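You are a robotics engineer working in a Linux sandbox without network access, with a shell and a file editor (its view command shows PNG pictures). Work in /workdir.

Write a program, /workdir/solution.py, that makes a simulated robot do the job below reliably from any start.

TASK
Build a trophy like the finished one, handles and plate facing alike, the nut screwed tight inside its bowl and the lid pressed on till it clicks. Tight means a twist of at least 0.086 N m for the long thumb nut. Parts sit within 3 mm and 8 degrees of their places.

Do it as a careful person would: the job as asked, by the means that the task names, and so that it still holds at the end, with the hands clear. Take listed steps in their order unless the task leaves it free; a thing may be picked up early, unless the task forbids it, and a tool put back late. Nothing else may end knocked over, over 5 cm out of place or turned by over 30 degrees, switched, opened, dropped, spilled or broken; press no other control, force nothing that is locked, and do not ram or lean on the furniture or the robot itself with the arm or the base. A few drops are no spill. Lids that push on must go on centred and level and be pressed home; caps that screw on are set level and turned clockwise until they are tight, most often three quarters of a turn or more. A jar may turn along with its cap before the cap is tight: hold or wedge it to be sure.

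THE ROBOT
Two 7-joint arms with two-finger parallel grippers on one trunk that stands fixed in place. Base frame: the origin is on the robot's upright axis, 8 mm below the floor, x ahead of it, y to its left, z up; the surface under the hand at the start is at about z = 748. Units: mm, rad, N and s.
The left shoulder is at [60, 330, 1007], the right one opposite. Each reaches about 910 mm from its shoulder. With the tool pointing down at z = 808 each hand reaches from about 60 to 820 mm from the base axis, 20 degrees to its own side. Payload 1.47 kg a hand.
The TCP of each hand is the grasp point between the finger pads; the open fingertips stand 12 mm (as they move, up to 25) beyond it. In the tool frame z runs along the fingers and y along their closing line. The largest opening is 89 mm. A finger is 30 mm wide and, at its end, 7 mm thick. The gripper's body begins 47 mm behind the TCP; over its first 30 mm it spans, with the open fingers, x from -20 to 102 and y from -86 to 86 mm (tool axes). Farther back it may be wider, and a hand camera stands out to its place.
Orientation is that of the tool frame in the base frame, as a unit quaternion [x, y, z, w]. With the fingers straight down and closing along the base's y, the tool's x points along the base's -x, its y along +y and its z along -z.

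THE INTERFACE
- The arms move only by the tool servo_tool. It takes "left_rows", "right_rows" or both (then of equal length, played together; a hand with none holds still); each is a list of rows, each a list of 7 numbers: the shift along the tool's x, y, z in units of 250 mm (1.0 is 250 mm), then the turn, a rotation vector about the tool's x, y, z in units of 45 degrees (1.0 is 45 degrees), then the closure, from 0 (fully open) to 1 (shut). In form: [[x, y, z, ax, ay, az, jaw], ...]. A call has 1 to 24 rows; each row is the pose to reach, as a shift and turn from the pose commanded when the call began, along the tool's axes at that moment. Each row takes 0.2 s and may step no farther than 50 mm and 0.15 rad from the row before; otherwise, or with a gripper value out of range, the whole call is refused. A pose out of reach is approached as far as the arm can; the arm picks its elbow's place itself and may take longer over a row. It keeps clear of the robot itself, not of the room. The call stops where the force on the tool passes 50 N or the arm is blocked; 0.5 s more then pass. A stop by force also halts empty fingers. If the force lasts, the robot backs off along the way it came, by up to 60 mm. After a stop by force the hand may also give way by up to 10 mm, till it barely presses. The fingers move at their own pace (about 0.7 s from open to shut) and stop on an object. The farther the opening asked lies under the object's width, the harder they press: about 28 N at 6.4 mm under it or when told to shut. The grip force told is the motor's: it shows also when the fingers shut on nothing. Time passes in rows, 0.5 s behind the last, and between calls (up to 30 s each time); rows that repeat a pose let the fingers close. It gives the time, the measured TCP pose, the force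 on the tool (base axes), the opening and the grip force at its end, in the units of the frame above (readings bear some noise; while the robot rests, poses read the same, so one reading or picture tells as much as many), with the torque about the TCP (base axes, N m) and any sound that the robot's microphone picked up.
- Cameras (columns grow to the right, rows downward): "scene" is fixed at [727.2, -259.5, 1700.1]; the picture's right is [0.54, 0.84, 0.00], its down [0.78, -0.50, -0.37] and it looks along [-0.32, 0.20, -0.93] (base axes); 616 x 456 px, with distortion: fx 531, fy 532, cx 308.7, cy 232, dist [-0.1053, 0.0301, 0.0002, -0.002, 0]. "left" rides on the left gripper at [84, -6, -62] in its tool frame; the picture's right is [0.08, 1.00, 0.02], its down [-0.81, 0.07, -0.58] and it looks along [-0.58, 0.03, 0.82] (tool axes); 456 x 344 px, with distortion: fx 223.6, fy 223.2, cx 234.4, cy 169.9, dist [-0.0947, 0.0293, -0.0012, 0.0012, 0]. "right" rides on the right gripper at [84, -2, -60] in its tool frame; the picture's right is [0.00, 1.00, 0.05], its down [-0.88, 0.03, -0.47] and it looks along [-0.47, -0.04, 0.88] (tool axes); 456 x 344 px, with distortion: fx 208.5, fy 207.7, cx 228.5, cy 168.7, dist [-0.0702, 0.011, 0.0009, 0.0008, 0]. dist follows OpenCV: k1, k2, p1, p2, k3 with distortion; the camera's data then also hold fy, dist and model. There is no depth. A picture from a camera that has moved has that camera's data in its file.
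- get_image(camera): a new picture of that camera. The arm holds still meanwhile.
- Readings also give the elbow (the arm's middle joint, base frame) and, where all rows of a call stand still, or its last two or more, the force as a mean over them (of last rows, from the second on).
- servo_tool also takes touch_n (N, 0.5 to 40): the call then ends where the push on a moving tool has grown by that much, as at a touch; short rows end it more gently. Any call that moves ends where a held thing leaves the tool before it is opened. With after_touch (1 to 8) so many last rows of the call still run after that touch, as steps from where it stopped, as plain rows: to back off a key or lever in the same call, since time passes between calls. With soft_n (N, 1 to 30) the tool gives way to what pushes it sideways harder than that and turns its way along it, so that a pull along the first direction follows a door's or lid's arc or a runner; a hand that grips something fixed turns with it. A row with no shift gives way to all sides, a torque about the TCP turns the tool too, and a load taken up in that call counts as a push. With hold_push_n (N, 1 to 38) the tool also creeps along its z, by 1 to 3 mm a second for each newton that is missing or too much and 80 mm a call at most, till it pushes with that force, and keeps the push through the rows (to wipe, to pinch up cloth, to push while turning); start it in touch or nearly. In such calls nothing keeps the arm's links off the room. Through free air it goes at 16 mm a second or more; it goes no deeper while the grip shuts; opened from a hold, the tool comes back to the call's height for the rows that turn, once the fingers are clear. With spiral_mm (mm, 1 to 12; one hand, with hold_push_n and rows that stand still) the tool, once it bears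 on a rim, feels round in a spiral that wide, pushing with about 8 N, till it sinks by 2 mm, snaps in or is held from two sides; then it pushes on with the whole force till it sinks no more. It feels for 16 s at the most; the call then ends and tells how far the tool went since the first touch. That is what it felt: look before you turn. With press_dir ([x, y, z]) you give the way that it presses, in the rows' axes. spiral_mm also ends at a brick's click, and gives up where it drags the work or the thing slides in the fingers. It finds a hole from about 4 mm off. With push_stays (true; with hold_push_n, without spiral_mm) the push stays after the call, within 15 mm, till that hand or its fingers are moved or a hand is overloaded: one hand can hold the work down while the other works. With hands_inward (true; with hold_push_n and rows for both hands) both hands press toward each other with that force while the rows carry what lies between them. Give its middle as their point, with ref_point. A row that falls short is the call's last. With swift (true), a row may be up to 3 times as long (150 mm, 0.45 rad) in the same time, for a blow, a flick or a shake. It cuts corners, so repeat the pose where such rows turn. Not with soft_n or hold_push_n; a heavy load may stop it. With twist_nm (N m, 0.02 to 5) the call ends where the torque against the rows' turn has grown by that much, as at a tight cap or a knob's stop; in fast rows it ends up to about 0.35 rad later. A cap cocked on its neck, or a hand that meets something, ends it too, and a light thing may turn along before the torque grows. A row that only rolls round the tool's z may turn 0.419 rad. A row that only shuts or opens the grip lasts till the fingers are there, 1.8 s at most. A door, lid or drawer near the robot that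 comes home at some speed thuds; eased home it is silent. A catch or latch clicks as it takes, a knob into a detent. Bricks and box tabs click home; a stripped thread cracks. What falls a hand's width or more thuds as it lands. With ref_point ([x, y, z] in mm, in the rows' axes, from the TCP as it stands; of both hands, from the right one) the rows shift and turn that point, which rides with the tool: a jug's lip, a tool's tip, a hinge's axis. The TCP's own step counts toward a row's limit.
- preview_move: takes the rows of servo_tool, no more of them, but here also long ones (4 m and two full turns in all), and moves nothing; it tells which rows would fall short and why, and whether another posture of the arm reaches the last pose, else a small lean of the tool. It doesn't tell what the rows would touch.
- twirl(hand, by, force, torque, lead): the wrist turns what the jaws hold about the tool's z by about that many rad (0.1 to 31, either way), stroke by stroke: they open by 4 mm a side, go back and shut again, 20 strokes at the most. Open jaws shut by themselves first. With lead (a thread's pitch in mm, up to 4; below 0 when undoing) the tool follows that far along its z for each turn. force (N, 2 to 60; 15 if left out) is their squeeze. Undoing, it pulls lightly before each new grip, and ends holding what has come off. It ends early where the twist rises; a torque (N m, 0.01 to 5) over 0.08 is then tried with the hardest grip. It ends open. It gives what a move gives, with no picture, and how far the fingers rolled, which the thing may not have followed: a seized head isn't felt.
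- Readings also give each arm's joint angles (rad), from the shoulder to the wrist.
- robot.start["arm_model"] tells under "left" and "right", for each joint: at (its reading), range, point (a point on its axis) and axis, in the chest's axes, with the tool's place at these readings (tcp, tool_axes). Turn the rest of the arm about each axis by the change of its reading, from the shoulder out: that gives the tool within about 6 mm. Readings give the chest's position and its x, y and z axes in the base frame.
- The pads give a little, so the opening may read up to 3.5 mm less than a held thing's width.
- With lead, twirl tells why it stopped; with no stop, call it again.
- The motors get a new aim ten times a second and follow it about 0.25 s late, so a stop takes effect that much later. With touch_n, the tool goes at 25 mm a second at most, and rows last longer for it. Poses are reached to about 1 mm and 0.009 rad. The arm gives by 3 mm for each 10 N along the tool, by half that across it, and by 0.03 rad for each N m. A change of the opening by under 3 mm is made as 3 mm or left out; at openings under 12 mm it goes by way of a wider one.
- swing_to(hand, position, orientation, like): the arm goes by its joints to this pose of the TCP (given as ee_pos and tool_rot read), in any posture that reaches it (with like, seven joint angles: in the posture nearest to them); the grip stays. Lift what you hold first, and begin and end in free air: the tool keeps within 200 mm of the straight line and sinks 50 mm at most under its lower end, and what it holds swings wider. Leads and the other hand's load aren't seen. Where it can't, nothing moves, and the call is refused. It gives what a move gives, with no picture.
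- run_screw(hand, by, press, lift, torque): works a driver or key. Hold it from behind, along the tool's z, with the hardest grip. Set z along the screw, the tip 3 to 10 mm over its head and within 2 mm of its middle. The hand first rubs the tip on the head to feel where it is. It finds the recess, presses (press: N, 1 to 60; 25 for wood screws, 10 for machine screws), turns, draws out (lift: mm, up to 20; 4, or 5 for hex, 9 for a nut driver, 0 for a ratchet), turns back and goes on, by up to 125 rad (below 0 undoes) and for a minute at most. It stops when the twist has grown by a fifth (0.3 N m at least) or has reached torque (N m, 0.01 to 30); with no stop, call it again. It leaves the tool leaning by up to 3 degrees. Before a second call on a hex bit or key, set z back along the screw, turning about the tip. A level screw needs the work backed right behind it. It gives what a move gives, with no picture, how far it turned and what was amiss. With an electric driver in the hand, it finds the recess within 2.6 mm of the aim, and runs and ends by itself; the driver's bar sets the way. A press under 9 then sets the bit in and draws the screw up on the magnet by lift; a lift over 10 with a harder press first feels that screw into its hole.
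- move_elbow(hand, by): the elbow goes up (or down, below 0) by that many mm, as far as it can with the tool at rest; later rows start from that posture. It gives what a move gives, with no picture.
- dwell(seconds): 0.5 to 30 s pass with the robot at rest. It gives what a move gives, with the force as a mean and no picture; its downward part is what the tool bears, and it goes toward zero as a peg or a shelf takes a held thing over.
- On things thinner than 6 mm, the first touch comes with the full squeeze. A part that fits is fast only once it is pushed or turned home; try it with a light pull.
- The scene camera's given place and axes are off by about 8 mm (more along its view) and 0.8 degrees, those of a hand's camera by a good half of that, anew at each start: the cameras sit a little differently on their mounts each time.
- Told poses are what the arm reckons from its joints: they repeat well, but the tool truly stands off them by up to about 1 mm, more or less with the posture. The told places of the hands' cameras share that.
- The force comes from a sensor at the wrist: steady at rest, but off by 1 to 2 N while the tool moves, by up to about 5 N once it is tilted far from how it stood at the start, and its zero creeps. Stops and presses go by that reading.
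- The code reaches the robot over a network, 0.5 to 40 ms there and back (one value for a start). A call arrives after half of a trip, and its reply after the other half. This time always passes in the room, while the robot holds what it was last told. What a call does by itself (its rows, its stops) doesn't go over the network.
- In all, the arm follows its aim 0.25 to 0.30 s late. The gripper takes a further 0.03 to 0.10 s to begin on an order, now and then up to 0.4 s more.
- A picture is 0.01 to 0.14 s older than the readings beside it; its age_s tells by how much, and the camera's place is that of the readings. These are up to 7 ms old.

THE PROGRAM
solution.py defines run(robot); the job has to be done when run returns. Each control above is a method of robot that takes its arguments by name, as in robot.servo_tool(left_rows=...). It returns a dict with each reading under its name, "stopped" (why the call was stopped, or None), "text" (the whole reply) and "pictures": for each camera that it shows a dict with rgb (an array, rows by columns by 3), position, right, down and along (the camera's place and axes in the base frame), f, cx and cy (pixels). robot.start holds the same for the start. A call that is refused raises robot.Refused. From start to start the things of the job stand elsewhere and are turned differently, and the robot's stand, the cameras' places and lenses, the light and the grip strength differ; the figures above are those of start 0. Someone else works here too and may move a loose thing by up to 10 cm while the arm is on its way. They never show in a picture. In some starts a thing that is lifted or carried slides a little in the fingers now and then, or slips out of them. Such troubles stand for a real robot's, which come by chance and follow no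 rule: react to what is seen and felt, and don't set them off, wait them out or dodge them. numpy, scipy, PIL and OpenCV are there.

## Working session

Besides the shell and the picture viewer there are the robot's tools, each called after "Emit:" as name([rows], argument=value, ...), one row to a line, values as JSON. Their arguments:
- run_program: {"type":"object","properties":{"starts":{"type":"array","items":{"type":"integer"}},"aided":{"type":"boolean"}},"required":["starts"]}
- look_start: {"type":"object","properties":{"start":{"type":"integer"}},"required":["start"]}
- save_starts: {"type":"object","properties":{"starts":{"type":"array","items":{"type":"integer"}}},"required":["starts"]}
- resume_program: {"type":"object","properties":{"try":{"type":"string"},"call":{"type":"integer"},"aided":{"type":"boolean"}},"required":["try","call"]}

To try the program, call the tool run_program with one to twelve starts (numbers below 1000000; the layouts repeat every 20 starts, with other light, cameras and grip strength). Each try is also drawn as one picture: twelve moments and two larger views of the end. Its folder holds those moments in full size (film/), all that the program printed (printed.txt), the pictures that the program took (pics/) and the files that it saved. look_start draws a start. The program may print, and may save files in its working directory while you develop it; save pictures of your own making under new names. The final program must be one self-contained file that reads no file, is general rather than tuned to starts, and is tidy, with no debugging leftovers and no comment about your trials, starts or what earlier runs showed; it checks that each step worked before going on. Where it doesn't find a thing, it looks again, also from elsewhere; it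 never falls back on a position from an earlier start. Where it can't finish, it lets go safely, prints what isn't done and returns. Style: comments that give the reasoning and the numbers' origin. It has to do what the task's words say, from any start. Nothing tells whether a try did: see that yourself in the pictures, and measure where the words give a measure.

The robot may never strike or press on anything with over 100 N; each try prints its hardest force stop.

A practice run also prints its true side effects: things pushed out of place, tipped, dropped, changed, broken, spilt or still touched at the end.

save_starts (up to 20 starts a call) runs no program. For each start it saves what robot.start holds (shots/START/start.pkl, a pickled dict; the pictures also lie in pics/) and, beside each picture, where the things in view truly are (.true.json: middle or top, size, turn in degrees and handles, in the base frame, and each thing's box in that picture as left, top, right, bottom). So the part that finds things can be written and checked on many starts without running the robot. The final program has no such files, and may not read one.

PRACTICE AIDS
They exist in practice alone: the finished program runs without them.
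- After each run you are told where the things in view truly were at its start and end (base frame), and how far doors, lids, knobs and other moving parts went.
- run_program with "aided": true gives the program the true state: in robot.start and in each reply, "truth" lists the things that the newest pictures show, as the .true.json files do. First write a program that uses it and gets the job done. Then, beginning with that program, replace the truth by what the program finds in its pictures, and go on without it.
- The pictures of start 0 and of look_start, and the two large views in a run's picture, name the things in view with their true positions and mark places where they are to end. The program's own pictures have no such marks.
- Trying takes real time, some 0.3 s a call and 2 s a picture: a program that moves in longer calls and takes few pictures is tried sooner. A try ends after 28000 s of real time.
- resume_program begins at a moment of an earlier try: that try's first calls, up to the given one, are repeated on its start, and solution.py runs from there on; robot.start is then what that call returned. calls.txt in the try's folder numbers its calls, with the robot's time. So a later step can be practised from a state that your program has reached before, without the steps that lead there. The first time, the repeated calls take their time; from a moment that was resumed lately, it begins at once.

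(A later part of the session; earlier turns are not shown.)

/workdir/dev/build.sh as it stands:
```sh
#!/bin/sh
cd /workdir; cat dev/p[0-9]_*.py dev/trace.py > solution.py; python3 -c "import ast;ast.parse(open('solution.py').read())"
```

```bash
cd /workdir && cat dev/p5_plan.py dev/trace.py dev/rep.py dev/tr.sh
```

```text
# ---------------------------------------------------------------- choosing a grip

# Each part's width between the pads, and how far above its foot the fingertips stay. The
# column is held high so that the palm ends above the rod, the stem by its middle bead,
# the nut by what stands out of the bowl, and the lid by its star.
GRIPS = {"plate": (3, 19), "plinth": (54, 3), "collar": (41.5, 0.8), "column": (31.5, 31),
         "stem": (21, 11), "bowl": (58, 20), "nut": (16, 27), "lid": (7, 35), "base": (6, 129)}
# The same for parts that lie, with a choice of heights. The plate is then held by its ends.
SIDE_GRIPS = {"nut": (16, (22, 5, -12)), "column": (31.5, (12,)), "stem": (22, (10,)),
              "plate": (61, (20,))}
HOVER = 70.0               # a part is looked at from this far above its grip, and lifted so far

# hold: the tool's pose in the part's frame; width: the part's between the pads; twin: a turn
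# that leaves the part as it is; opening: the jaws' before they shut.
Grip = collections.namedtuple("Grip", "hold width")
Stance = collections.namedtuple("Stance", "merit twin opening posture")
Move = collections.namedtuple("Move", "merit arm hold width opening twin postures")


def grips(part, at):
    """The ways to hold a part that rests at a pose."""
    up = at[2, :3]
    if up[2] > 0.9:
        return list(top_grips(part.name, *GRIPS[part.name]))
    if up[2] < -0.9 and part.name == "stem":             # its wide foot is uppermost
        flipped = pose(2 * part.shape.middle) @ turn(np.pi * Y)
        return [Grip(flipped @ hold, width) for hold, width in top_grips("stem", 33, 12)]
    if abs(up[2]) < 0.5 and part.name in SIDE_GRIPS:
        return list(side_grips(part, up, *SIDE_GRIPS[part.name]))
    return []


def top_grips(name, width, height):
    """Tilted by 35 degrees, the hand lets the rod pass between its body and its camera.
    On a low part the fingers' lower corners then do the holding, just off the floor."""
    yaws = {"plate": (0, 180), "base": (0, 180)}.get(name, (0,))
    axis, corner = (ROD if name == "base" else 0), min(height, 2)
    for yaw, tilt in itertools.product(rad(yaws), rad((0, 18, 35, -15))):
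        slope = abs(np.sin(tilt))
        inset = min(15, max(height - corner, 1.1) / (slope + 1e-6))
        yield Grip(tool_pose(axis + max(height, corner + inset * slope) * Z, yaw, tilt)
                   @ pose((np.sign(tilt) * (15 - inset), 0, -fingertip(width))), width)


def side_grips(part, up, width, heights):
    """Grips on a lying part that the hand can keep as it stands the part up."""
    across, floor = unit(np.cross(Z, up)), (part.shape.corners @ up).min()
    ways, tips = np.array([Z, up, across]), box((-15, 15), (0,), (fingertip(width),))
    for height, side, tilt in itertools.product(heights, (1, -1), rad((90, 75, 55, 40))):
        hand = tool_pose(0, heading(-side * up), side * tilt)
        lowest = np.array([height, floor + (0.6 if part.name == "plate" else 2), 0])
        shift = np.linalg.solve(ways, lowest - (ways @ moved(hand, tips).T).min(1))
        yield Grip(pose(shift) @ hand, width)
    if part.name in ("nut", "column"):
        # Hemmed in, it can still be lifted out by its ends, which stand above a tray's rim.
        length = 2 * part.shape.middle[2]
        for side, aside in itertools.product((1, -1), (0, 9, -9)):
            position = part.shape.middle + (floor + 11.5 + fingertip(length)) * up + aside * across
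            yield Grip(pose(position, np.c_[-side * across, side * Z, -up]), length)


def twins(name, at):
    """The turns about its own z that leave a standing part as it is."""
    if abs(at[2, 2]) < 0.9 or name == "plate":
        return [pose()]
    return [turn(angle * Z) for angle in np.arange(0, 6.28, PERIOD.get(name, rad(7.5)))]


def stances(bench, arms, part, at, grip, rise, plays):
    """For each arm that can, its roomiest way to hold a part at a pose and rise from there,
    with the jaws wider than the part by one of the plays."""
    if moved(at @ grip.hold, np.vstack(HAND))[:, 2].min() < bench.table + 15:
        return {}
    points, clutter = (cloud[norm((cloud - at[:3, 3])[:, :2], axis=1) < reach]
                       for cloud, reach in ((bench.obstacles(part), 400), (bench.clutter, 80)))
    floor = moved(at, part.shape.corners)[:, 2].min()
    points[points[:, 2] < floor + 1.5] -= 6 * Z          # the tips may come near to the floor
    options, best = [], {}
    for twin, play in itertools.product(twins(part.name, at), plays):
        tool, opening = at @ twin @ grip.hold, max(grip.width + play, 14)   # jaws shun under 12
        gap = min(room(tool, points, opening, grip.width), play / 2 if len(plays) > 1 else 8)
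        if gap > 1:                                      # clutter may be a mere shadow
            gap += np.clip(room(tool, clutter, opening, grip.width), -2, 2)
            options.append((gap, twin, opening, tool))
    options.sort(key=lambda option: -option[0])
    for arm in arms:
        for merit, twin, opening, tool in options:
            if arm in best and best[arm].merit > merit - 0.3:
                break
            above = arm.posture(raised(tool, rise))
            if above is not None and arm.reaches(tool):
                # The wrist's roll and the elbow should stay well inside their ranges.
                merit -= max(abs(above[6]) - 2, 0) + 4 * max(abs(above[3] - 1.6) - 0.6, 0)
                if arm not in best or merit > best[arm].merit:
                    best[arm] = Stance(merit, twin, opening, above)
    return best


def moves(bench, arms, part, start, lift, goal, rise):
    """The ways for one hand to lift a part and lower it to a goal, the best first."""
    found = []
    for grip in grips(part, start):
        takes = stances(bench, arms, part, start, grip, lift, (16, 7))
        puts = stances(bench, list(takes), part, goal, grip, rise, (8,)) if takes else {}
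        for arm, put in puts.items():
            take, tilt = takes[arm], np.arcsin((start @ grip.hold)[2, 0])
            found.append(Move(take.merit + put.merit - max(3 * tilt, -8 * tilt), arm,
                              take.twin @ grip.hold, grip.width, take.opening,
                              put.twin @ inv(take.twin), (take.posture, put.posture)))
    return sorted(found, key=lambda move: -move.merit)


def relay_plan(bench, arms, part, goal, rise):
    """A move to a pose on a bare spot, from where another move gets to the goal; or None.
    The part lies there as it does now, or else as the first other way of resting allows."""
    spots, roominess = bench.bare[:, :3], bench.bare[:, 3] - part.shape.radius
    reach = np.max([norm((spots - arm.points[0])[:, :2], axis=1) for arm in arms], 0)
    merit = np.minimum(roominess, 20) - np.maximum(reach - 600, 0) / 5
    other = turn(rad(FALLEN[part.name][0])) if part.pose[2, 2] < -0.9 else pose()
    for _ in range(4):
        spot = spots[merit.argmax()]
        merit[norm(spots - spot, axis=1) < 60] = -np.inf
        for lean in (part.pose, other)[:2 - part.upright]:
            plans = []
            for yaw in np.arange(0, 2 * np.pi / len(twins(part.name, lean)), rad(45)):
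                rest = pose(spot) @ turn(yaw * Z) @ grounded(part.shape, lean)
                first = moves(bench, arms, part, part.pose, HOVER, rest, HOVER)
                second = first and moves(bench, arms, part, rest, HOVER, goal, rise)
                if second:
                    plans.append((first[0].merit + second[0].merit, first[0], rest))
            if plans:
                return max(plans, key=lambda plan: plan[0])[1:]
    return None


def roomiest_shift(bench, thing, shifts):
    """The shift along the floor that leaves a thing most room, and the gaps on the way."""
    points, clutter = (cloud[norm(cloud - thing.pose[:3, 3], axis=1) < 160]
                       for cloud in (bench.obstacles(thing), bench.clutter - 10 * Z))
    gaps = np.array([[thing.distance(points - share * shift).min(initial=30)
                      for share in np.linspace(0, 1, 6)] for shift in shifts])
    run_over = np.array([(thing.distance(clutter - shift) < 0).sum() for shift in shifts])
    best = (gaps[:, -1] + 3 * gaps.min(1) - run_over / 20).argmax()
    return shifts[best], gaps[best]


def sliding_plan(bench, arms, part):
    """For a hemmed-in part: an arm, the tool's pose in the part's frame that puts a corner
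    of the shut fingers into its hole, and a shift that gains room; or None."""
    shift, gaps = roomiest_shift(bench, part, revolved([(15, 0), (25, 0)], 16))
    if gaps[0] > 12 or gaps[-1] < gaps[0] + 4:
        return None
    points = bench.obstacles(part)
    for slack, side, arm in itertools.product(rad((0, 45, -45, 90, -90, 135, -135)), (1, -1), arms):
        # Leaning both ways points one corner of the fingertips straight down.
        at = (tool_pose(2 * part.middle - part.pose[:3, 3], heading(-shift) + slack, rad(35))
              @ turn(side * rad(28) * X) @ pose((15, -7 * side, -fingertip(0))))
        ends = at, pose(shift) @ at, raised(at, HOVER)
        if all(room(end, points, 0, 0) > 2 for end in ends) and arm.reaches(*ends):
            return arm, inv(part.pose) @ at, shift
    return None


def carrying_way(bench, part, move, end):
    """The lowest way to a pose on which the hand and the part pass over everything."""
    arm, points = move.arm, bench.obstacles(part)
    # Going as the joints would keeps each of them inside its range.
    arc = [arm.forward(angles)[0] for angles in np.linspace(*move.postures, 16)[1:-1]]
    lowest = max(arm.aim[2, 3], end[2, 3])
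    for height in lowest + np.arange(0, 250, 25):
        level = [raised(at, height - at[2, 3]) for at in [arm.aim] + arc]
        if all(room(at, points, move.opening, move.opening) > 12
               and Thing(part.name, at @ inv(move.hold)).distance(points).min() > 12
               for at in level):
            return (arm.climb(arm.aim, height)[1:] + [arm.within_reach(at) for at in level[1:]]
                    + arm.climb(end, height)[::-1])
    raise Setback("there is no free way")


# ---- development only
import time as _time, pickle as _pickle
np.set_printoptions(suppress=True,precision=1,linewidth=200)
NAMES={'marble trophy base':'base','trophy plate':'plate','trophy plinth':'plinth','trophy collar':'collar','trophy column':'column','trophy stem':'stem','trophy bowl':'bowl','long thumb nut':'nut','star lid':'lid','finished trophy':'finished trophy','red trophy parts tray':'tray','blue trophy parts tray':'tray'}
_DEV=dict(truth=[],clock=0,n=0,shots=[],log=None,quiet=False)
def _out(s):
    if _DEV['quiet']: return
    if _DEV['log'] is None: print(s)
    else: _DEV['log'].write(s+'\n'); _DEV['log'].flush()
def _fmt(x):
    if isinstance(x,Thing):
        m=moved(x.pose,SHAPES[x.name].middle); tilt=np.degrees(np.arccos(np.clip(x.pose[2,2],-1,1))); yaw=np.degrees(heading(x.pose[:3,1]))-90
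        s=f"<{x.name} {x.support:.2f} {m} y{yaw:.0f} t{tilt:.0f}"
        T=[t for t in _DEV['truth'] if NAMES.get(t['name'])==x.name]
        if T:
            t=min(T,key=lambda t:norm(m-t['centre'])); s+=f" E{m-t['centre']} t{t['tilt']}"+(f" dy{wrapped(yaw-t['yaw'],360 if x.name=='plate' else np.degrees(PERIOD[x.name])):.0f}" if x.name in PERIOD else '')
        return s+'>'
    if isinstance(x,(float,np.floating)): return f'{x:.2f}'
    return str(x)
def trace(*a): _out(f"{_DEV['clock']:.0f} #{_DEV['n']-1} "+' '.join(map(_fmt,a)))
def trace_call(arm,T,options):
    L=arm.reading; _DEV['clock']=L['clock']; M=arm.tool
    extra=[l[:110] for l in L['text'].split('\n') if not l.startswith(('left_','right_','chest','clock','left joints','right joints'))]
    _out(f"    . {L['clock']} {arm.hand[0]} {M[:3,3]} e{(M-T)[:3,3]} r{norm(turn_of(M@inv(T)))*1000:.0f} F{arm.read('ft_force')} w{arm.width} q{arm.read('joint angles')} {[k for k in options if k!='press_dir'] or ''} {extra or ''}")
def _picture(self):
    o=self.robot.get_image(camera=self.hand); _DEV['truth']=o.get('truth') or []; _DEV['n']+=1; p=o['pictures'][self.hand]
    _DEV['shots'].append(dict(pic=dict(p,rgb=cv2.imencode('.png',p['rgb'])[1]),cam=self.hand,truth=_DEV['truth'],told=self.told_mount,mount=self.mount,wood=self.wood,width=self.width))
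    return p
Arm.picture=_picture
if 'run' in globals():
    _run=run
    def run(robot):
        _DEV['log']=open('trace.txt','w'); t0=_time.time()
        try: _run(robot)
        finally: _pickle.dump(_DEV['shots'],open('views.pkl','wb')); print(f"clock {_DEV['clock']:.0f} real {_time.time()-t0:.0f} pics {_DEV['n']}")
def rep(f,a,b):
    import glob
    f=glob.glob('/workdir/dev/'+f+'*.py')[0]; s=open(f).read(); assert s.count(a)==1,(s.count(a),a); open(f,'w').write(s.replace(a,b))
def between_marks(f,a,b,new):
    import glob
    f=glob.glob('/workdir/dev/'+f+'*.py')[0]; s=open(f).read(); i=s.index(a); j=s.index(b,i+1) if b else len(s); open(f,'w').write(s[:i]+new+s[j:])
#!/bin/sh
# tr.sh RUN : compact trace
grep -v '^    \.' /workdir/runs/$1/trace.txt | grep -vE ' (stock|base before|expected) ' | sed -E 's/ \[ *-?[0-9.]+ +-?[0-9.]+ +[0-9]{3}\.[0-9 ]\] y-?[0-9]+//g; s/ +/ /g; s/\[ /[/g; s/ t0//g' | cut -c1-${2:-170}
```

```bash
cd /workdir && cat dev/p6_task.py
```

```text
# ----------------------------------------------------------------------- the job

# Where the left hand takes its pictures (x, y, yaw and tilt in degrees); the right mirrors it.
SURVEY = [(440, 470, 0, 30), (440, 250, 0, 30), (440, 30, 0, 30),
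          (560, 120, -90, 10), (520, 200, -165, 10), (560, 330, 90, 10)]
# Later surveys add these, so as to see what was hidden or in glare.
ELSEWHERE = [(0, 0, 0, 0), (30, 50, 25, -10), (-20, -30, -10, -10)]
NUT_TRAVEL = 6.0           # from resting on the thread to tight: six turns of 1 mm
TIGHT = 0.12               # N m: the task's 0.086, and 0.03 for the wrist sensor's error
ABOVE = 35.0               # from this far over the rod, the camera sees its tip past the part
SLIDE = 5.0                # how far a part may have slid down in the fingers unseen
TRIES = 8                  # for each part


def entry_height(name):
    """The height above the table at which a part's foot meets what guides it."""
    return {"plate": BASE_TOP + POST_HEIGHT, "lid": 162.0}.get(name, ROD_TOP)


def skew(part, seat):
    """By how much a part is turned out of its place."""
    turned = turn_of(inv(seat) @ part.pose)[2]
    return wrapped(turned, PERIOD[part.name]) if part.name in PERIOD else 0.0


class Builder:
    """Does the job step by step; done counts the PLACES that are filled."""

    def __init__(self, robot):
        self.arms = [Arm(robot, "left"), Arm(robot, "right")]
        self.bench, self.held, self.done = None, None, 0
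        self.arrived = False                   # the next part may be on the trophy already
        self.elsewhere = itertools.cycle(ELSEWHERE)
        self.sides = itertools.cycle(rad((0, 50, -50)))

    @property
    def clicked(self):
        return any(arm.heard_click for arm in self.arms)

    def count_done(self, done):
        """What is on the trophy counts as part of the base from then on."""
        self.done, self.arrived = done, False
        self.bench.base.shape = Shape(SHAPES["base"].pieces + [
            moved(place, piece) for name, place in PLACES[:done] for piece in SHAPES[name].pieces
        ], spacing=3.5)
        for arm in self.arms:
            arm.heard_click = False

    # ---- looking

    def go(self, arm, at, opening=OPEN):
        """Takes an empty hand to a pose, with the other one out of its way."""
        for other in self.arms:
            if other is not arm:
                other.park()
        arm.travel(at, opening)

    def widest(self, at, least):
        """How far the jaws may open here, to give the camera a free view."""
        points = self.bench.obstacles()
        return max([least] + [width for width in (50, OPEN) if room(at, points, width, least) > 10])

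    def survey(self):
        """Finds the base and all parts that are still needed, in twelve pictures."""
        fingers, views, stops = [], [], np.add(SURVEY, next(self.elsewhere))
        for arm in self.arms:
            pictures = []
            for x, y, yaw, tilt in stops:
                self.go(arm, tool_pose((x, arm.side * y, CRUISE), arm.side * rad(yaw), rad(tilt)))
                pictures.append(arm.picture())
            views += [View(picture, arm, OPEN) for picture in pictures]
            # In the mean of all pictures only the fingers stay sharp.
            mean = np.uint8(np.mean([picture["rgb"] for picture in pictures], 0))
            fingers.append(View(dict(pictures[0], rgb=mean), arm, OPEN))
        if self.bench is None:
            self.bench = Bench(fingers, views)
        else:
            names = [name for name, _ in PLACES[self.done:]]
            self.bench.find_trays(views, np.zeros(1))
            self.bench.take_stock(views, names, fallen=names[:1])
        self.bench.map_surface(views)
        trace("SURVEY", self.bench.table, *self.bench.trays, self.bench.base)

    def look_at(self, point, bearing, distance=170):
        """A picture of a point from about 60 degrees above it, and from about this side."""
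        points = self.bench.obstacles()
        arms = sorted(self.arms, key=lambda arm: norm(arm.aim[:3, 3] - point))
        for slack, farther, arm, (yaw, tilt) in itertools.product(
                rad((0, 20, -20, 40, -40)), (0, 40, 90), arms, rad([(0, 0), (180, 60)])):
            at = tool_pose(0, bearing + slack + yaw, tilt)
            at[:3, 3] = point - moved(at @ arm.mount, (distance + farther) * Z)
            if at[2, 3] > self.bench.table + 70 and room(at, points) > 15 and arm.reaches(at):
                self.go(arm, at)
                return arm.view()
        raise Setback("no camera can get near")

    def lose(self, part, why):
        self.bench.forget(part.name)
        raise Setback(f"the {part.name} {why}")

    def confirm(self, part, views, earlier=()):
        """Corrects a part's pose by closer pictures, or counts it as lost if it isn't there."""
        others = self.bench.others(part)
        probe = fit(Thing(part.name, part.pose), views, RESTING, (8, 6, 4, 3, 2), others)
        trace("confirm", probe)
        if probe.support < 0.3:
            self.lose(part, "isn't where it was")
        part.pose = fit(part if earlier else probe, [*views, *earlier], others=others).pose

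    def inspect(self, part):
        """Looks at both sides of the plate or of a lying nut to tell which is which."""
        axis, sides = {"plate": Y, "nut": Z}[part.name], (-1, 1)
        views = [self.look_at(part.middle, heading(part.pose[:3, :3] @ axis * s)) for s in sides]
        self.confirm(part, views)
        if part.name == "plate":
            marks = [lettering(view, part, side) for view, side in zip(views, sides)]
        else:
            marks = [bore(view, part, height) for view, height in zip(views, (0, 40))]
        if marks[1] > marks[0]:
            middle = pose(part.shape.middle)
            part.pose = part.pose @ middle @ turn(np.pi * np.roll(axis, 1)) @ inv(middle)
        trace("inspect", np.array(marks) * 100, part)
        return views

    def hold_of(self, part, move, view):
        """How the part really sits in the fingers: it can slide and swing between the pads."""
        part.pose = view.tool @ inv(move.hold)
        trace("expected", part)
        closing, axis = view.tool[:3, 1], part.pose[:3, 2]
        fit(part, [view], HELD, (6, 4, 3, 2, 2), axes=np.c_[np.cross(closing, axis), closing, axis])
        trace("in hand", part, moved(inv(view.tool), part.middle) - moved(inv(move.hold), part.shape.middle))
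        return inv(part.pose) @ view.tool

    def find_base(self, view, part):
        base = self.bench.base
        before = base.pose
        fit(base, [view], KNOWN, (6, 4, 3, 2, 2), [part])
        trace("base", base)
        # A hand that lies level sees only the bowl, against the busy room.
        if base.support < (0.35 if view.tool[2, 2] < -0.4 else 0.15):
            base.pose, self.bench.parts = before, []
            raise Setback("the base isn't where it was")

    def on_trophy(self, name, place, view=None):
        """The part as a picture shows it in its place, turned whichever way, or None."""
        base = self.bench.base
        part = Thing(name, base.pose @ place)
        view = view or self.look_at(part.middle, heading(-base.pose[:3, 1]) + next(self.sides), 200)
        self.find_base(view, part)
        part = fit_turned(name, base.pose @ place, [view], SEATED, [base])
        trace("placed", part)
        off = norm((part.pose - base.pose @ place)[:3, 3])
        return part if part.support > SEEN and off < 3 else None

    # ---- handling

    def grasp(self, part, move, lift, views=()):
        """Comes down on a part and shuts the jaws on it, looking twice on the way."""
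        arm = move.arm
        above = raised(part.pose @ move.hold, lift)
        self.go(arm, above, self.widest(above, move.opening))
        self.confirm(part, [arm.view()], views)
        take, arm.opening = part.pose @ move.hold, move.opening
        arm.follow([arm.aim, raised(take, lift)])
        if arm.lower(take[2, 3], 4) and arm.aim[2, 3] > take[2, 3] + 1.5:
            tips = box((-10, 10), np.multiply((-1, 1), arm.width / 2 + 4), (fingertip(arm.width),))
            self.bench.felt.append(moved(arm.aim, tips))
            raise Setback(f"the hand met something on its way to the {part.name}")
        self.confirm(part, [arm.view()], views)
        self.shut_on(part, arm, move.width)

    def shut_on(self, part, arm, width):
        opening = arm.opening
        arm.set_jaws(0)
        trace("gripped", arm.width, arm.read("finger_force"))
        if abs(arm.width - width) > min(4.5, width / 2):       # the pads give by up to 3.5
            arm.set_jaws(opening)
            self.lose(part, "wasn't between the jaws")

    def pick(self, part, move, lift, views):
        self.grasp(part, move, lift, views)
        self.held = part, move, part.pose, lift
        move.arm.follow([raised(move.arm.aim, 15)], 5)         # slowly off a peg
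        move.arm.follow([raised(move.arm.aim, lift - 15)], 15)

    def let_go(self, move, rise):
        move.arm.set_jaws(max(move.width + 8, 14))
        self.held = None
        move.arm.follow([raised(move.arm.aim, rise)], 15)

    def set_down(self, part, move, rest, rise):
        move.arm.follow(carrying_way(self.bench, part, move, raised(rest @ move.hold, rise)), 30)
        move.arm.lower((rest @ move.hold)[2, 3] - 3, 3)
        part.pose = rest
        self.let_go(move, rise)

    def thread(self, part, move, place):
        """Carries the held part over its place, feels it onto the rod or into the slot,
        and lowers it until it bears."""
        arm, base = move.arm, self.bench.base
        entry = entry_height(part.name) - place[2, 3]
        over = raised(base.pose @ place @ move.twin @ move.hold, entry + ABOVE)
        arm.follow(carrying_way(self.bench, part, move, over), 30)
        self.arrived = True
        for _ in range(3):
            view = arm.view()
            hold = self.hold_of(part, move, view)
            self.find_base(view, part)
            seat = base.pose @ place @ move.twin @ hold
            inside = seat[2, 3] + max(entry - 5, 2.5)
            arm.follow([raised(seat, entry + 3 + SLIDE)], 10)
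            if arm.lower(inside, 1.5):
                trace("CAUGHT", arm.tool[2, 3] - seat[2, 3] - entry)
                arm.push_down(5, [arm.aim] * 3, spiral_mm=4)
                trace("spiral", (arm.tool - seat)[:3, 3] - entry * Z)
            if arm.aim[2, 3] < inside + 1 or arm.reading["stopped"]:   # the spiral found it
                bears = arm.lower(seat[2, 3] - 5, 3)
                trace("seated", (arm.tool - seat)[:3, 3], bears)
                if arm.width < 1:
                    raise Setback(f"the {part.name} slipped out")
                if not bears and self.done > 1:
                    self.count_done(self.done - 1)
                    raise Setback(f"nothing bears the {part.name}")
                if arm.aim[2, 3] < seat[2, 3] + 1 + SLIDE:
                    return
            arm.follow([raised(arm.aim, over[2, 3] - arm.aim[2, 3])], 5)
        raise Setback(f"the {part.name} doesn't go down to its place")

    def mount(self, part, move, place):
        """Puts the held part on the trophy. Returns it as it is then seen there, or None."""
        arm = move.arm
        self.thread(part, move, place)
        if part.name == "lid":
            self.press_lid(arm)
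        clear = self.bench.table + entry_height(part.name) + ABOVE + move.hold[2, 3]
        self.let_go(move, clear - arm.aim[2, 3])
        if part.name in ("plate", "nut"):      # this hand's camera would see them edge-on
            return self.on_trophy(part.name, place)
        arm.set_jaws(self.widest(arm.aim, arm.opening))
        return self.on_trophy(part.name, place, arm.view())

    def press_lid(self, arm):
        """Presses no harder than it takes; such catches need up to about 35 N."""
        for force in (12, 20, 28, 38):
            arm.push_down(force, [arm.aim] * 8)
            if self.clicked:
                trace("SNAP", force)
                return
        arm.follow([arm.aim])
        arm.heard_click = arm.follow([raised(arm.aim, 10)], 1, touch_n=4)   # it holds anyway
        if not self.clicked:
            raise Setback("the lid didn't click")

    def straighten(self, part, seat):
        """Turns a part on the rod until it faces the right way."""
        goal = part.pose @ turn(-skew(part, seat) * Z)
        for move in moves(self.bench, self.arms, part, part.pose, HOVER, goal, HOVER)[:1]:
            self.grasp(part, move, HOVER)
            straight = part.pose @ turn(-skew(part, seat) * Z) @ inv(part.pose) @ move.arm.aim
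            move.arm.follow([straight], 2)
            self.let_go(move, HOVER)

    def tighten(self, nut, place):
        """Screws the nut down from above, and feels whether it has reached the bowl's floor."""
        base, grip = self.bench.base, grips(nut, nut.pose)[0]
        options = stances(self.bench, self.arms, nut, nut.pose, grip, 25, (16,))
        if not options:
            raise Setback("no hand reaches the nut from above")
        arm = max(options, key=lambda arm: options[arm].merit)
        hold = options[arm].twin @ grip.hold
        self.go(arm, arm.within_reach(raised(nut.pose @ hold, 45)))
        self.find_base(arm.view(), nut)
        home = base.pose @ place @ hold
        gap = self.gap_under_nut(arm, home)
        arm.set_jaws(grip.width + 18)
        arm.lower(home[2, 3] + gap, 4)
        self.shut_on(nut, arm, grip.width)
        arm.push_down(4, [arm.aim] * 5)        # so that the thread catches
        stiff = arm.twirl(max(gap, 0) + 1.5, TIGHT)
        trace("twirled", arm.reading["stopped"], (arm.tool - home)[:3, 3])
        home[:3, :3] = tool_pose(0, heading(arm.aim[:3, 0]))[:3, :3]      # the wrist has rolled
        gap = self.gap_under_nut(arm, home)
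        if stiff and gap > NUT_TRAVEL / 2:
            arm.set_jaws(grip.width + 18)
            arm.lower(home[2, 3] + gap, 4)
            arm.twirl(min(gap - NUT_TRAVEL, 0) - 0.5, 2 * TIGHT)
            arm.set_jaws(grip.width + 18)
            raise Setback("the nut jammed on its thread")
        if not stiff:
            raise Setback("the nut isn't tight yet")

    @staticmethod
    def gap_under_nut(arm, home):
        """Touches the nut's top with shut fingers; home is the grip on a nut that is down."""
        top = raised(home, SHAPES["nut"].corners[:, 2].max() - GRIPS["nut"][1])
        above = raised(top, NUT_TRAVEL + 8)
        arm.follow([above], 10)
        arm.set_jaws(0)
        arm.lower(top[2, 3] - 5, 1.5)
        gap = arm.aim[2, 3] - top[2, 3] + fingertip(GRIPS["nut"][0]) - fingertip(0)
        trace("gap", gap)
        arm.follow([above], 10)
        return gap

    def slide_clear(self, part):
        """Drags a flat part out of a tray's corner with a fingertip's corner in its hole.
        Returns whether there was room to gain."""
        plan = sliding_plan(self.bench, self.arms, part)
        if not plan:
            return False
        arm, hook, shift = plan
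        above = raised(part.pose @ hook, HOVER)
        self.go(arm, above, self.widest(above, 0))
        self.confirm(part, [arm.view()])
        at, arm.opening = part.pose @ hook, 0
        arm.follow([arm.aim, raised(at, 40)])
        arm.lower(at[2, 3] - 6, 2.5)
        trace("hook", (arm.tool - at)[:3, 3])
        if abs(arm.aim[2, 3] - at[2, 3] + 2) < 3.5:            # the corner sinks in by 2 mm
            arm.push_down(5, between(arm.aim, pose(shift) @ arm.aim, 2))
        arm.follow([raised(arm.aim, HOVER)], 20)
        arm.set_jaws(self.widest(arm.aim, 0))
        steps = np.arange(-30.0, 31, 1.5)
        spots = part.pose[:3, 3] + shift / 2 + box(steps, steps, (0,))
        found = search(part.name, [arm.view()], spots, resting_poses(part.name),
                       self.bench.others(part))
        if not found or found[0].support < SEEN:
            self.lose(part, "was lost from sight")
        trace("SLID", shift, found[0].middle - part.middle, found[0], *self.bench.trays)
        part.pose = found[0].pose
        return True

    def relay(self, part, goal, rise, views):
        """Puts a part down on a bare spot from where one hand can finish with it."""
        plan = relay_plan(self.bench, self.arms, part, goal, rise)
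        if not plan:
            self.lose(part, "can't be gripped where it is")
        move, rest = plan
        trace("RELAY", rest[:3, 3], move.arm.hand)
        self.pick(part, move, HOVER, views)
        self.set_down(part, move, rest @ move.twin, HOVER)

    def bring_base_near(self):
        """Where no hand would get over the finished top with 10 mm to spare, lifts the base
        by its rod and sets it down 35 mm nearer."""
        base = self.bench.base
        top = moved(base.pose, ROD + 220 * Z)
        arm = min(self.arms, key=lambda arm: norm(arm.points[0] - top))
        inward = unit((arm.points[0] - top) * (X + Y))
        if arm.posture(tool_pose(top - 10 * inward, heading(-inward))) is None:
            shifts = revolved([(35, 0)], 24)
            shift, gaps = roomiest_shift(self.bench, base, shifts[shifts @ inward > 22])
            rest = pose(shift) @ base.pose
            trace("NEARER", shift, gaps)
            for move in moves(self.bench, [arm], base, base.pose, 30, rest, 30)[:int(gaps[-1] > 2)]:
                self.pick(base, move, 30, [])
                self.set_down(base, move, rest, 30)

    def fetch(self, parts, place, lift):
        """Mounts whichever of these like parts is easiest to take, and returns it as it is
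        then seen. Where one move can't do that, it only gets a part to a better spot."""
        bench, name, views = self.bench, parts[0].name, []
        if name == "plate" or (name == "nut" and not parts[0].upright):
            views = self.inspect(parts[0])
        goal, rise = bench.base.pose @ place, entry_height(name) - place[2, 3] + ABOVE
        plans = [(move, part) for part in parts
                 for move in moves(bench, self.arms, part, part.pose, lift, goal, rise)[:1]]
        if not plans:
            if name not in ("collar", "plinth") or not self.slide_clear(parts[0]):
                self.relay(parts[0], goal, rise, views)
            return None
        move, part = max(plans, key=lambda plan: plan[0].merit)
        trace("MOVE", part, move.arm.hand, move.merit, np.degrees(np.arcsin(move.hold[2, 0])), move.opening)
        self.pick(part, move, lift, views)
        bench.parts = [other for other in bench.parts if other is not part]
        return self.mount(part, move, place)

    def advance(self):
        """Takes one step toward getting the next part onto the trophy."""
        name, place = PLACES[self.done]
        loose = raised(place, NUT_TRAVEL if name == "nut" else 0)
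        if not self.arrived and not (self.bench and self.bench.named(name)):
            self.survey()
        if self.arrived or not self.bench.named(name):
            self.arrived = False
            part = self.on_trophy(name, loose) or self.on_trophy(name, place)
        else:
            self.bring_base_near()
            part = self.fetch(self.bench.named(name), loose, HOVER)
        if part is None:
            return
        self.arrived, seat = True, self.bench.base.pose @ place
        if name == "lid" and not self.clicked:
            self.fetch([part], place, ABOVE)
        elif name in ("plinth", "bowl") and abs(skew(part, seat)) > rad(4):
            self.straighten(part, seat)
        else:
            if name == "nut":
                self.tighten(part, place)
                trace("tight", self.on_trophy(*PLACES[-3]))
            self.count_done(self.done + 1)

    def free_hands(self):
        """After a setback: puts back what is still held, and lifts the hands clear."""
        if self.held:
            part, move, rest, lift = self.held
            arm = move.arm
            self.bench.forget(part.name)
            try:
                if arm.width > 1:
                    back = move._replace(postures=(arm.read("joint angles"), move.postures[0]))
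                    self.set_down(part, back, rest, lift)
            except Setback:                    # the way back is barred: straight down, then
                if self.held and arm.width > 1:
                    arm.lower(self.bench.table, 4)
                    self.let_go(move, HOVER)
            self.held = None
        for arm in self.arms:
            if arm.aim[2, 3] < CRUISE - 15:
                arm.follow(arm.climb(arm.aim, CRUISE))


def run(robot):
    builder, tries = Builder(robot), collections.Counter()
    while builder.done < len(PLACES) and tries[builder.done] < TRIES:
        tries[builder.done] += 1
        try:
            builder.advance()
        except Setback as setback:
            print(f"Setback with the {PLACES[builder.done][0]}: {setback}")
            trace("SETBACK", setback)
            with contextlib.suppress(Setback):
                builder.free_hands()
    for arm in builder.arms:
        with contextlib.suppress(Setback):
            arm.park()
    if builder.done < len(PLACES):
        print("Not done, still to be fitted:", ", ".join(name for name, _ in PLACES[builder.done:]))
    else:
        print("The trophy is built: the nut is tight and the lid has clicked.")
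```

```bash
cd /workdir && sh dev/build.sh && wc solution.py && cat dev/env.py && cat dev/t21.py dev/t22.py dev/t8.py
```

```text
 1634 10009 82163 solution.py
import sys,pickle,time,glob,os,json
_d='/workdir/dev/'
for _f in sorted(glob.glob(_d+'p[0-9]_*.py'))+[_d+'trace.py']: exec(compile(open(_f).read(),_f,'exec'))
np.set_printoptions(suppress=True,precision=2,linewidth=200)
class FakeArm: pass
NAMES={'marble trophy base':'base','trophy plate':'plate','trophy plinth':'plinth','trophy collar':'collar','trophy column':'column','trophy stem':'stem','trophy bowl':'bowl','long thumb nut':'nut','star lid':'lid','finished trophy':'finished trophy','red trophy parts tray':'tray','blue trophy parts tray':'tray'}
def truth_thing(t):
    n=NAMES[t['name']]; T=pose(t['centre'])@turn(Z*rad(t['yaw']))
    if t['tilt']>45: T=T@turn(Y*np.pi/2)
    return Thing(n,T@pose(-SHAPES[n].middle))
def load(run):
    S=pickle.load(open(run+'/shots.pkl','rb')); arms={}; truth={}
    for s in S:
        for t in s.get('truth') or []:
            if t['name'] in NAMES: truth.setdefault((t['name'],round(t['centre'][1]/50) if 'collar' in t['name'] else 0),truth_thing(t))
        h=s['cam']
        if h=='scene': continue
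        if h not in arms:
            a=arms[h]=FakeArm(); a.name=h; a.told_mount=inv(s['T'][h])@told_pose(s['pic']); a.mount=a.told_mount.copy()
        s['v']=View(s['pic'],arms[h],s['width'][h])
    return S,arms,list(truth.values())
def tile(ims,cols,name='/workdir/view/s.png'):
    h=max(i.shape[0] for i in ims); w=max(i.shape[1] for i in ims)
    ims=[cv2.copyMakeBorder(i,0,h-i.shape[0],0,w-i.shape[1],0) for i in ims]
    while len(ims)%cols: ims.append(ims[0]*0)
    cv2.imwrite(name,np.vstack([np.hstack(ims[i:i+cols]) for i in range(0,len(ims),cols)]))
def draw(v,things,size=None,around=None,sc=2,mask=None,text='',gamma=1):
    im=v.rgb[:,:,::-1].copy(); o=np.zeros(2); out=(int(im.shape[1]*sc),int(im.shape[0]*sc))
    if around is not None:
        p=v.project(around); c=(p.min(0)+p.max(0))/2; r=(p.max(0)-p.min(0)).max()/2+6; sc=size/2/r; o=c-r; out=(size,size)
    im=cv2.warpAffine(im,np.array([[sc,0,-o[0]*sc],[0,sc,-o[1]*sc]]),out,flags=cv2.INTER_CUBIC)
    im=(255*(im/255.)**gamma).astype(np.uint8)
    for t in things:
        for p in v.outline(t.looks,t.pose,[x for x in things if x is not t],mask)[1]:
            cv2.circle(im,tuple(np.int32((p-o)*sc*8)),8,(0,255,0),-1,cv2.LINE_AA,3)
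    cv2.putText(im,text,(3,14),0,.5,(255,255,0),1)
    return im
def true_cal(S,arms,truth,names=('base','plinth','column','collar','bowl','plate'),verbose=False):
    "mounts from the true places"
    T=[t for t in truth if t.name in names]
    for h,a in arms.items():
        V=[s['v'] for s in S if s['cam']==h and s['tag']=='cal']
        if not V: continue
        for reach in (6,5,4,3,2,2,1.5):
            A=[];B=[]
            for v in V:
                for t in T:
                    p,g,o,l=evidence(v,t.shape,t.pose,reach); A.append(-twist_terms(p,g,v.camera)); B.append(o)
            A=np.vstack(A);B=np.concatenate(B); x=np.linalg.solve(A.T@A+np.diag(1/np.square([4]*3+[.01]*3)),A.T@B)
            a.mount=a.mount@pose(x[:3])@turn(x[3:])
        D=inv(a.told_mount)@a.mount
        if verbose: print(h,D[:3,3],np.degrees(turn_of(D)))
def finger_views():
    V=[]
    for p,t,m in pickle.load(open('/workdir/dev/fingers.pkl','rb')):
        a=FakeArm(); a.told_mount,a.mount=t,m; v=View(p,a,88.8); v.tool=np.eye(4); V.append(v)
    return V
def load_cal(r,like=None):
    S,arms,truth=load(r); D=pickle.load(open('/workdir/dev/true_mounts.pkl','rb'))[like or r]
    for h,a in arms.items(): a.mount=a.told_mount@D[h]
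    return S,arms,truth
def views(run,idx=None):
    S=pickle.load(open(f'/workdir/runs/{run}/views.pkl','rb')); V={}
    for i in (range(len(S)) if idx is None else idx):
        s=S[i]; a=FakeArm(); a.hand=s['cam']; l=[x for x in S if x['cam']==s['cam']][-1]; a.told_mount,a.mount,a.wood=s['told'],(s if i>11 else l)['mount'],l['wood']
        v=V[i]=View(dict(s['pic'],rgb=cv2.imdecode(s['pic']['rgb'],1)),a,s['width']); v.raw=s['truth']; v.truth=[truth_thing(t) for t in s['truth'] if t['name'] in NAMES]
    return V
def nearest(v,name): return min([t for t in v.truth if t.name==name],key=lambda t:norm(t.middle-v.tool[:3,3]),default=None)
import re
def marks(run,tag): return [(int(m[1]),m[2]) for m in re.finditer(r'#(\d+) '+tag+r' <(\w+)',open(f'/workdir/runs/{run}/trace.txt').read())]
def builder_of(run,first=0,cache=True):
    "a Builder with the bench from a run's first survey"
    k=int(run.split('start')[1])%20
    class R: start=pickle.load(open(f'/workdir/shots/{k}/start.pkl','rb'))
    B=Builder(R); S=pickle.load(open(f'/workdir/runs/{run}/views.pkl','rb'))[first:first+12]; F=[];V=[]
    _DEV['truth']=[t for s in S for t in s['truth']]
    for a in B.arms:
        P=[dict(s['pic'],rgb=cv2.imdecode(s['pic']['rgb'],1)) for s in S if s['cam']==a.hand]
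        a.told_mount=a.mount=[s for s in S if s['cam']==a.hand][0]['told']
        V+=[View(p,a,OPEN) for p in P]; F.append(View(dict(P[0],rgb=np.uint8(np.mean([p['rgb'] for p in P],0))),a,OPEN))
    B.bench=Bench(F,V); B.views=V
    return B
def true_builder(k):
    sys.path.insert(0,'/workdir/dev'); from layouts import layout
    class R: start=pickle.load(open(f'/workdir/shots/{k}/start.pkl','rb'))
    B=Builder(R); T=[truth_thing(t) for t in layout(k) if t['name'] in NAMES]
    b=B.bench=Bench.__new__(Bench); b.base=[t for t in T if t.name=='base'][0]; b.table=b.base.pose[2,3]
    b.trays=[t for t in T if t.name=='tray']; b.keep_out=[Thing('keep-out',pose([*t.middle[:2],b.table])) for t in T if 'fini' in t.name]
    b.parts=[t for t in T if t.name in GRIPS]; b.settle(b.trays+b.parts); b.clutter=np.zeros((0,3)); b.felt=[]
    return B
"planner on fallen parts"
exec(open('/workdir/dev/env.py').read())
from multiprocessing import Pool
def one(k):
    B=true_builder(k); b=B.bench; out=[]; rng=np.random.default_rng(k)
    G=b.floor(grid(10,b.table).reshape(-1,3)); G=G[(G[:,0]>400)&(G[:,0]<680)]
    from scipy.spatial import cKDTree
    b.bare=np.c_[G,cKDTree(b.obstacles()[:,:2]).query(G[:,:2])[0]*(G[:,2]<b.table+1)]
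    for j,(name,place) in enumerate(PLACES):
        B.count_done(j)
        if not b.named(name): continue
        part=b.named(name)[0]; home=part.middle; place=raised(place,6*(name=='nut'))
        goal,rise=b.base.pose@place,entry_height(name)-place[2,3]+ABOVE
        for lean in {'plate':[90*X,-90*X],'column':[90*Y],'stem':[101*Y,180*Y],'nut':[None]}.get(name,[]):
            if lean is not None: part.pose=pose(b.floor(home))@turn(rng.uniform(0,7)*Z)@grounded(part.shape,turn(rad(lean)))
            t0=time.time(); M=moves(b,B.arms,part,part.pose,HOVER,goal,rise)
            f=lambda m:f"{m.merit:.0f}/{np.degrees(np.arcsin(m.hold[2,0])):.0f}/w{m.width:.0f}"
            if M: s=f(M[0])
            else:
                p=relay_plan(b,B.arms,part,goal,rise); s='relay '+f(p[0])+f' z{p[1][2,2]:.1f}' if p else 'NONE'
            out.append(f"{name[:4]} {s} t{time.time()-t0:.0f}")
        b.parts.remove(part)
    return f'{k} '+' | '.join(out)
for o in Pool(2).imap(one,[0,2,3,7,9,12,13,17,18,19]): print(o,flush=True)
exec(open('/workdir/dev/env.py').read())
B=true_builder(2); b=B.bench
for name,lean,put in (('plate',90*X,0*X),('plate',-90*X,0*X),('stem',180*Y,101*Y)):
    part=b.named(name)[0]; part.pose=pose((620,50,b.table))@turn(1*Z)@grounded(part.shape,turn(rad(lean)))
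    rest=pose((620,50,b.table))@turn(1*Z)@grounded(part.shape,turn(rad(put)))
    for g in grips(part,part.pose):
        low=lambda at:moved(at@g.hold,np.vstack(HAND))[:,2].min()-b.table
        tl=lambda at:np.degrees(np.arctan2((at@g.hold)[2,0],-(at@g.hold)[2,2]))
        goal=b.base.pose@PLACES[0][1]
        print(name,g.hold[:3,3],f'tilt {tl(part.pose):.0f} {tl(rest):.0f} low {low(part.pose):.0f} {low(rest):.0f} {low(goal):.0f}',[len(stances(b,B.arms,part,at,g,70,p)) for at,p in ((part.pose,(16,7)),(rest,(8,)),(goal,(8,)))])
"planner on the true layouts"
exec(open('/workdir/dev/env.py').read())
sys.path.insert(0,'/workdir/dev'); from layouts import layout
from multiprocessing import Pool
def one(k):
    class R: start=pickle.load(open(f'shots/{k}/start.pkl','rb'))
    arms=[Arm(R,'left'),Arm(R,'right')]; L=layout(k); T=[truth_thing(t) for t in L if t['name'] in NAMES]
    b=Bench.__new__(Bench); b.base=[t for t in T if t.name=='base'][0]; b.table=b.base.pose[2,3]
    b.trays=b.settle if 0 else [t for t in T if t.name=='tray']; b.keep_out=[Thing('keep-out',pose([*t.middle[:2],b.table])) for t in T if 'fini' in t.name]
    b.parts=[t for t in T if t.name in GRIPS]; b.settle(b.trays+b.parts); b.clutter=np.zeros((0,3)); b.felt=[]; out=[]; t0=time.time()
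    for name,place in PLACES:
        P=[p for p in b.parts if p.name==name]
        if P:
            part=P[0]; goal=b.base.pose@place; rise={'plate':46,'lid':177}.get(name,ROD_TOP)+25-place[2,3]
            if name=='nut': goal=raised(goal,6)
            for flip in range(2 if name=='nut' and part.pose[2,2]<.5 else 1):
                if flip: part.pose=part.pose@pose(40*Z)@turn(np.pi*X)
                M=moves(b,arms,part,part.pose,HOVER,goal,rise)
                if M: m=M[0]; out.append(f"{name[:4]} {m.arm.hand[0]}{m.merit:.0f}/{np.degrees(np.arcsin(m.hold[2,0])):.0f}")
                else: out.append(f"{name[:4]} NONE"+('' if any(stances(b,arms,part,part.pose,g,HOVER,(16,7)) for g in grips(part,part.pose)) else '!!'))
            b.parts.remove(part)
        b.base.shape=Shape(b.base.shape.pieces+[moved(place,p) for p in SHAPES[name].pieces])
    return f"{k} t{time.time()-t0:.0f} "+'|'.join(out)
for o in Pool(2).imap(one,range(20)): print(o,flush=True)
```

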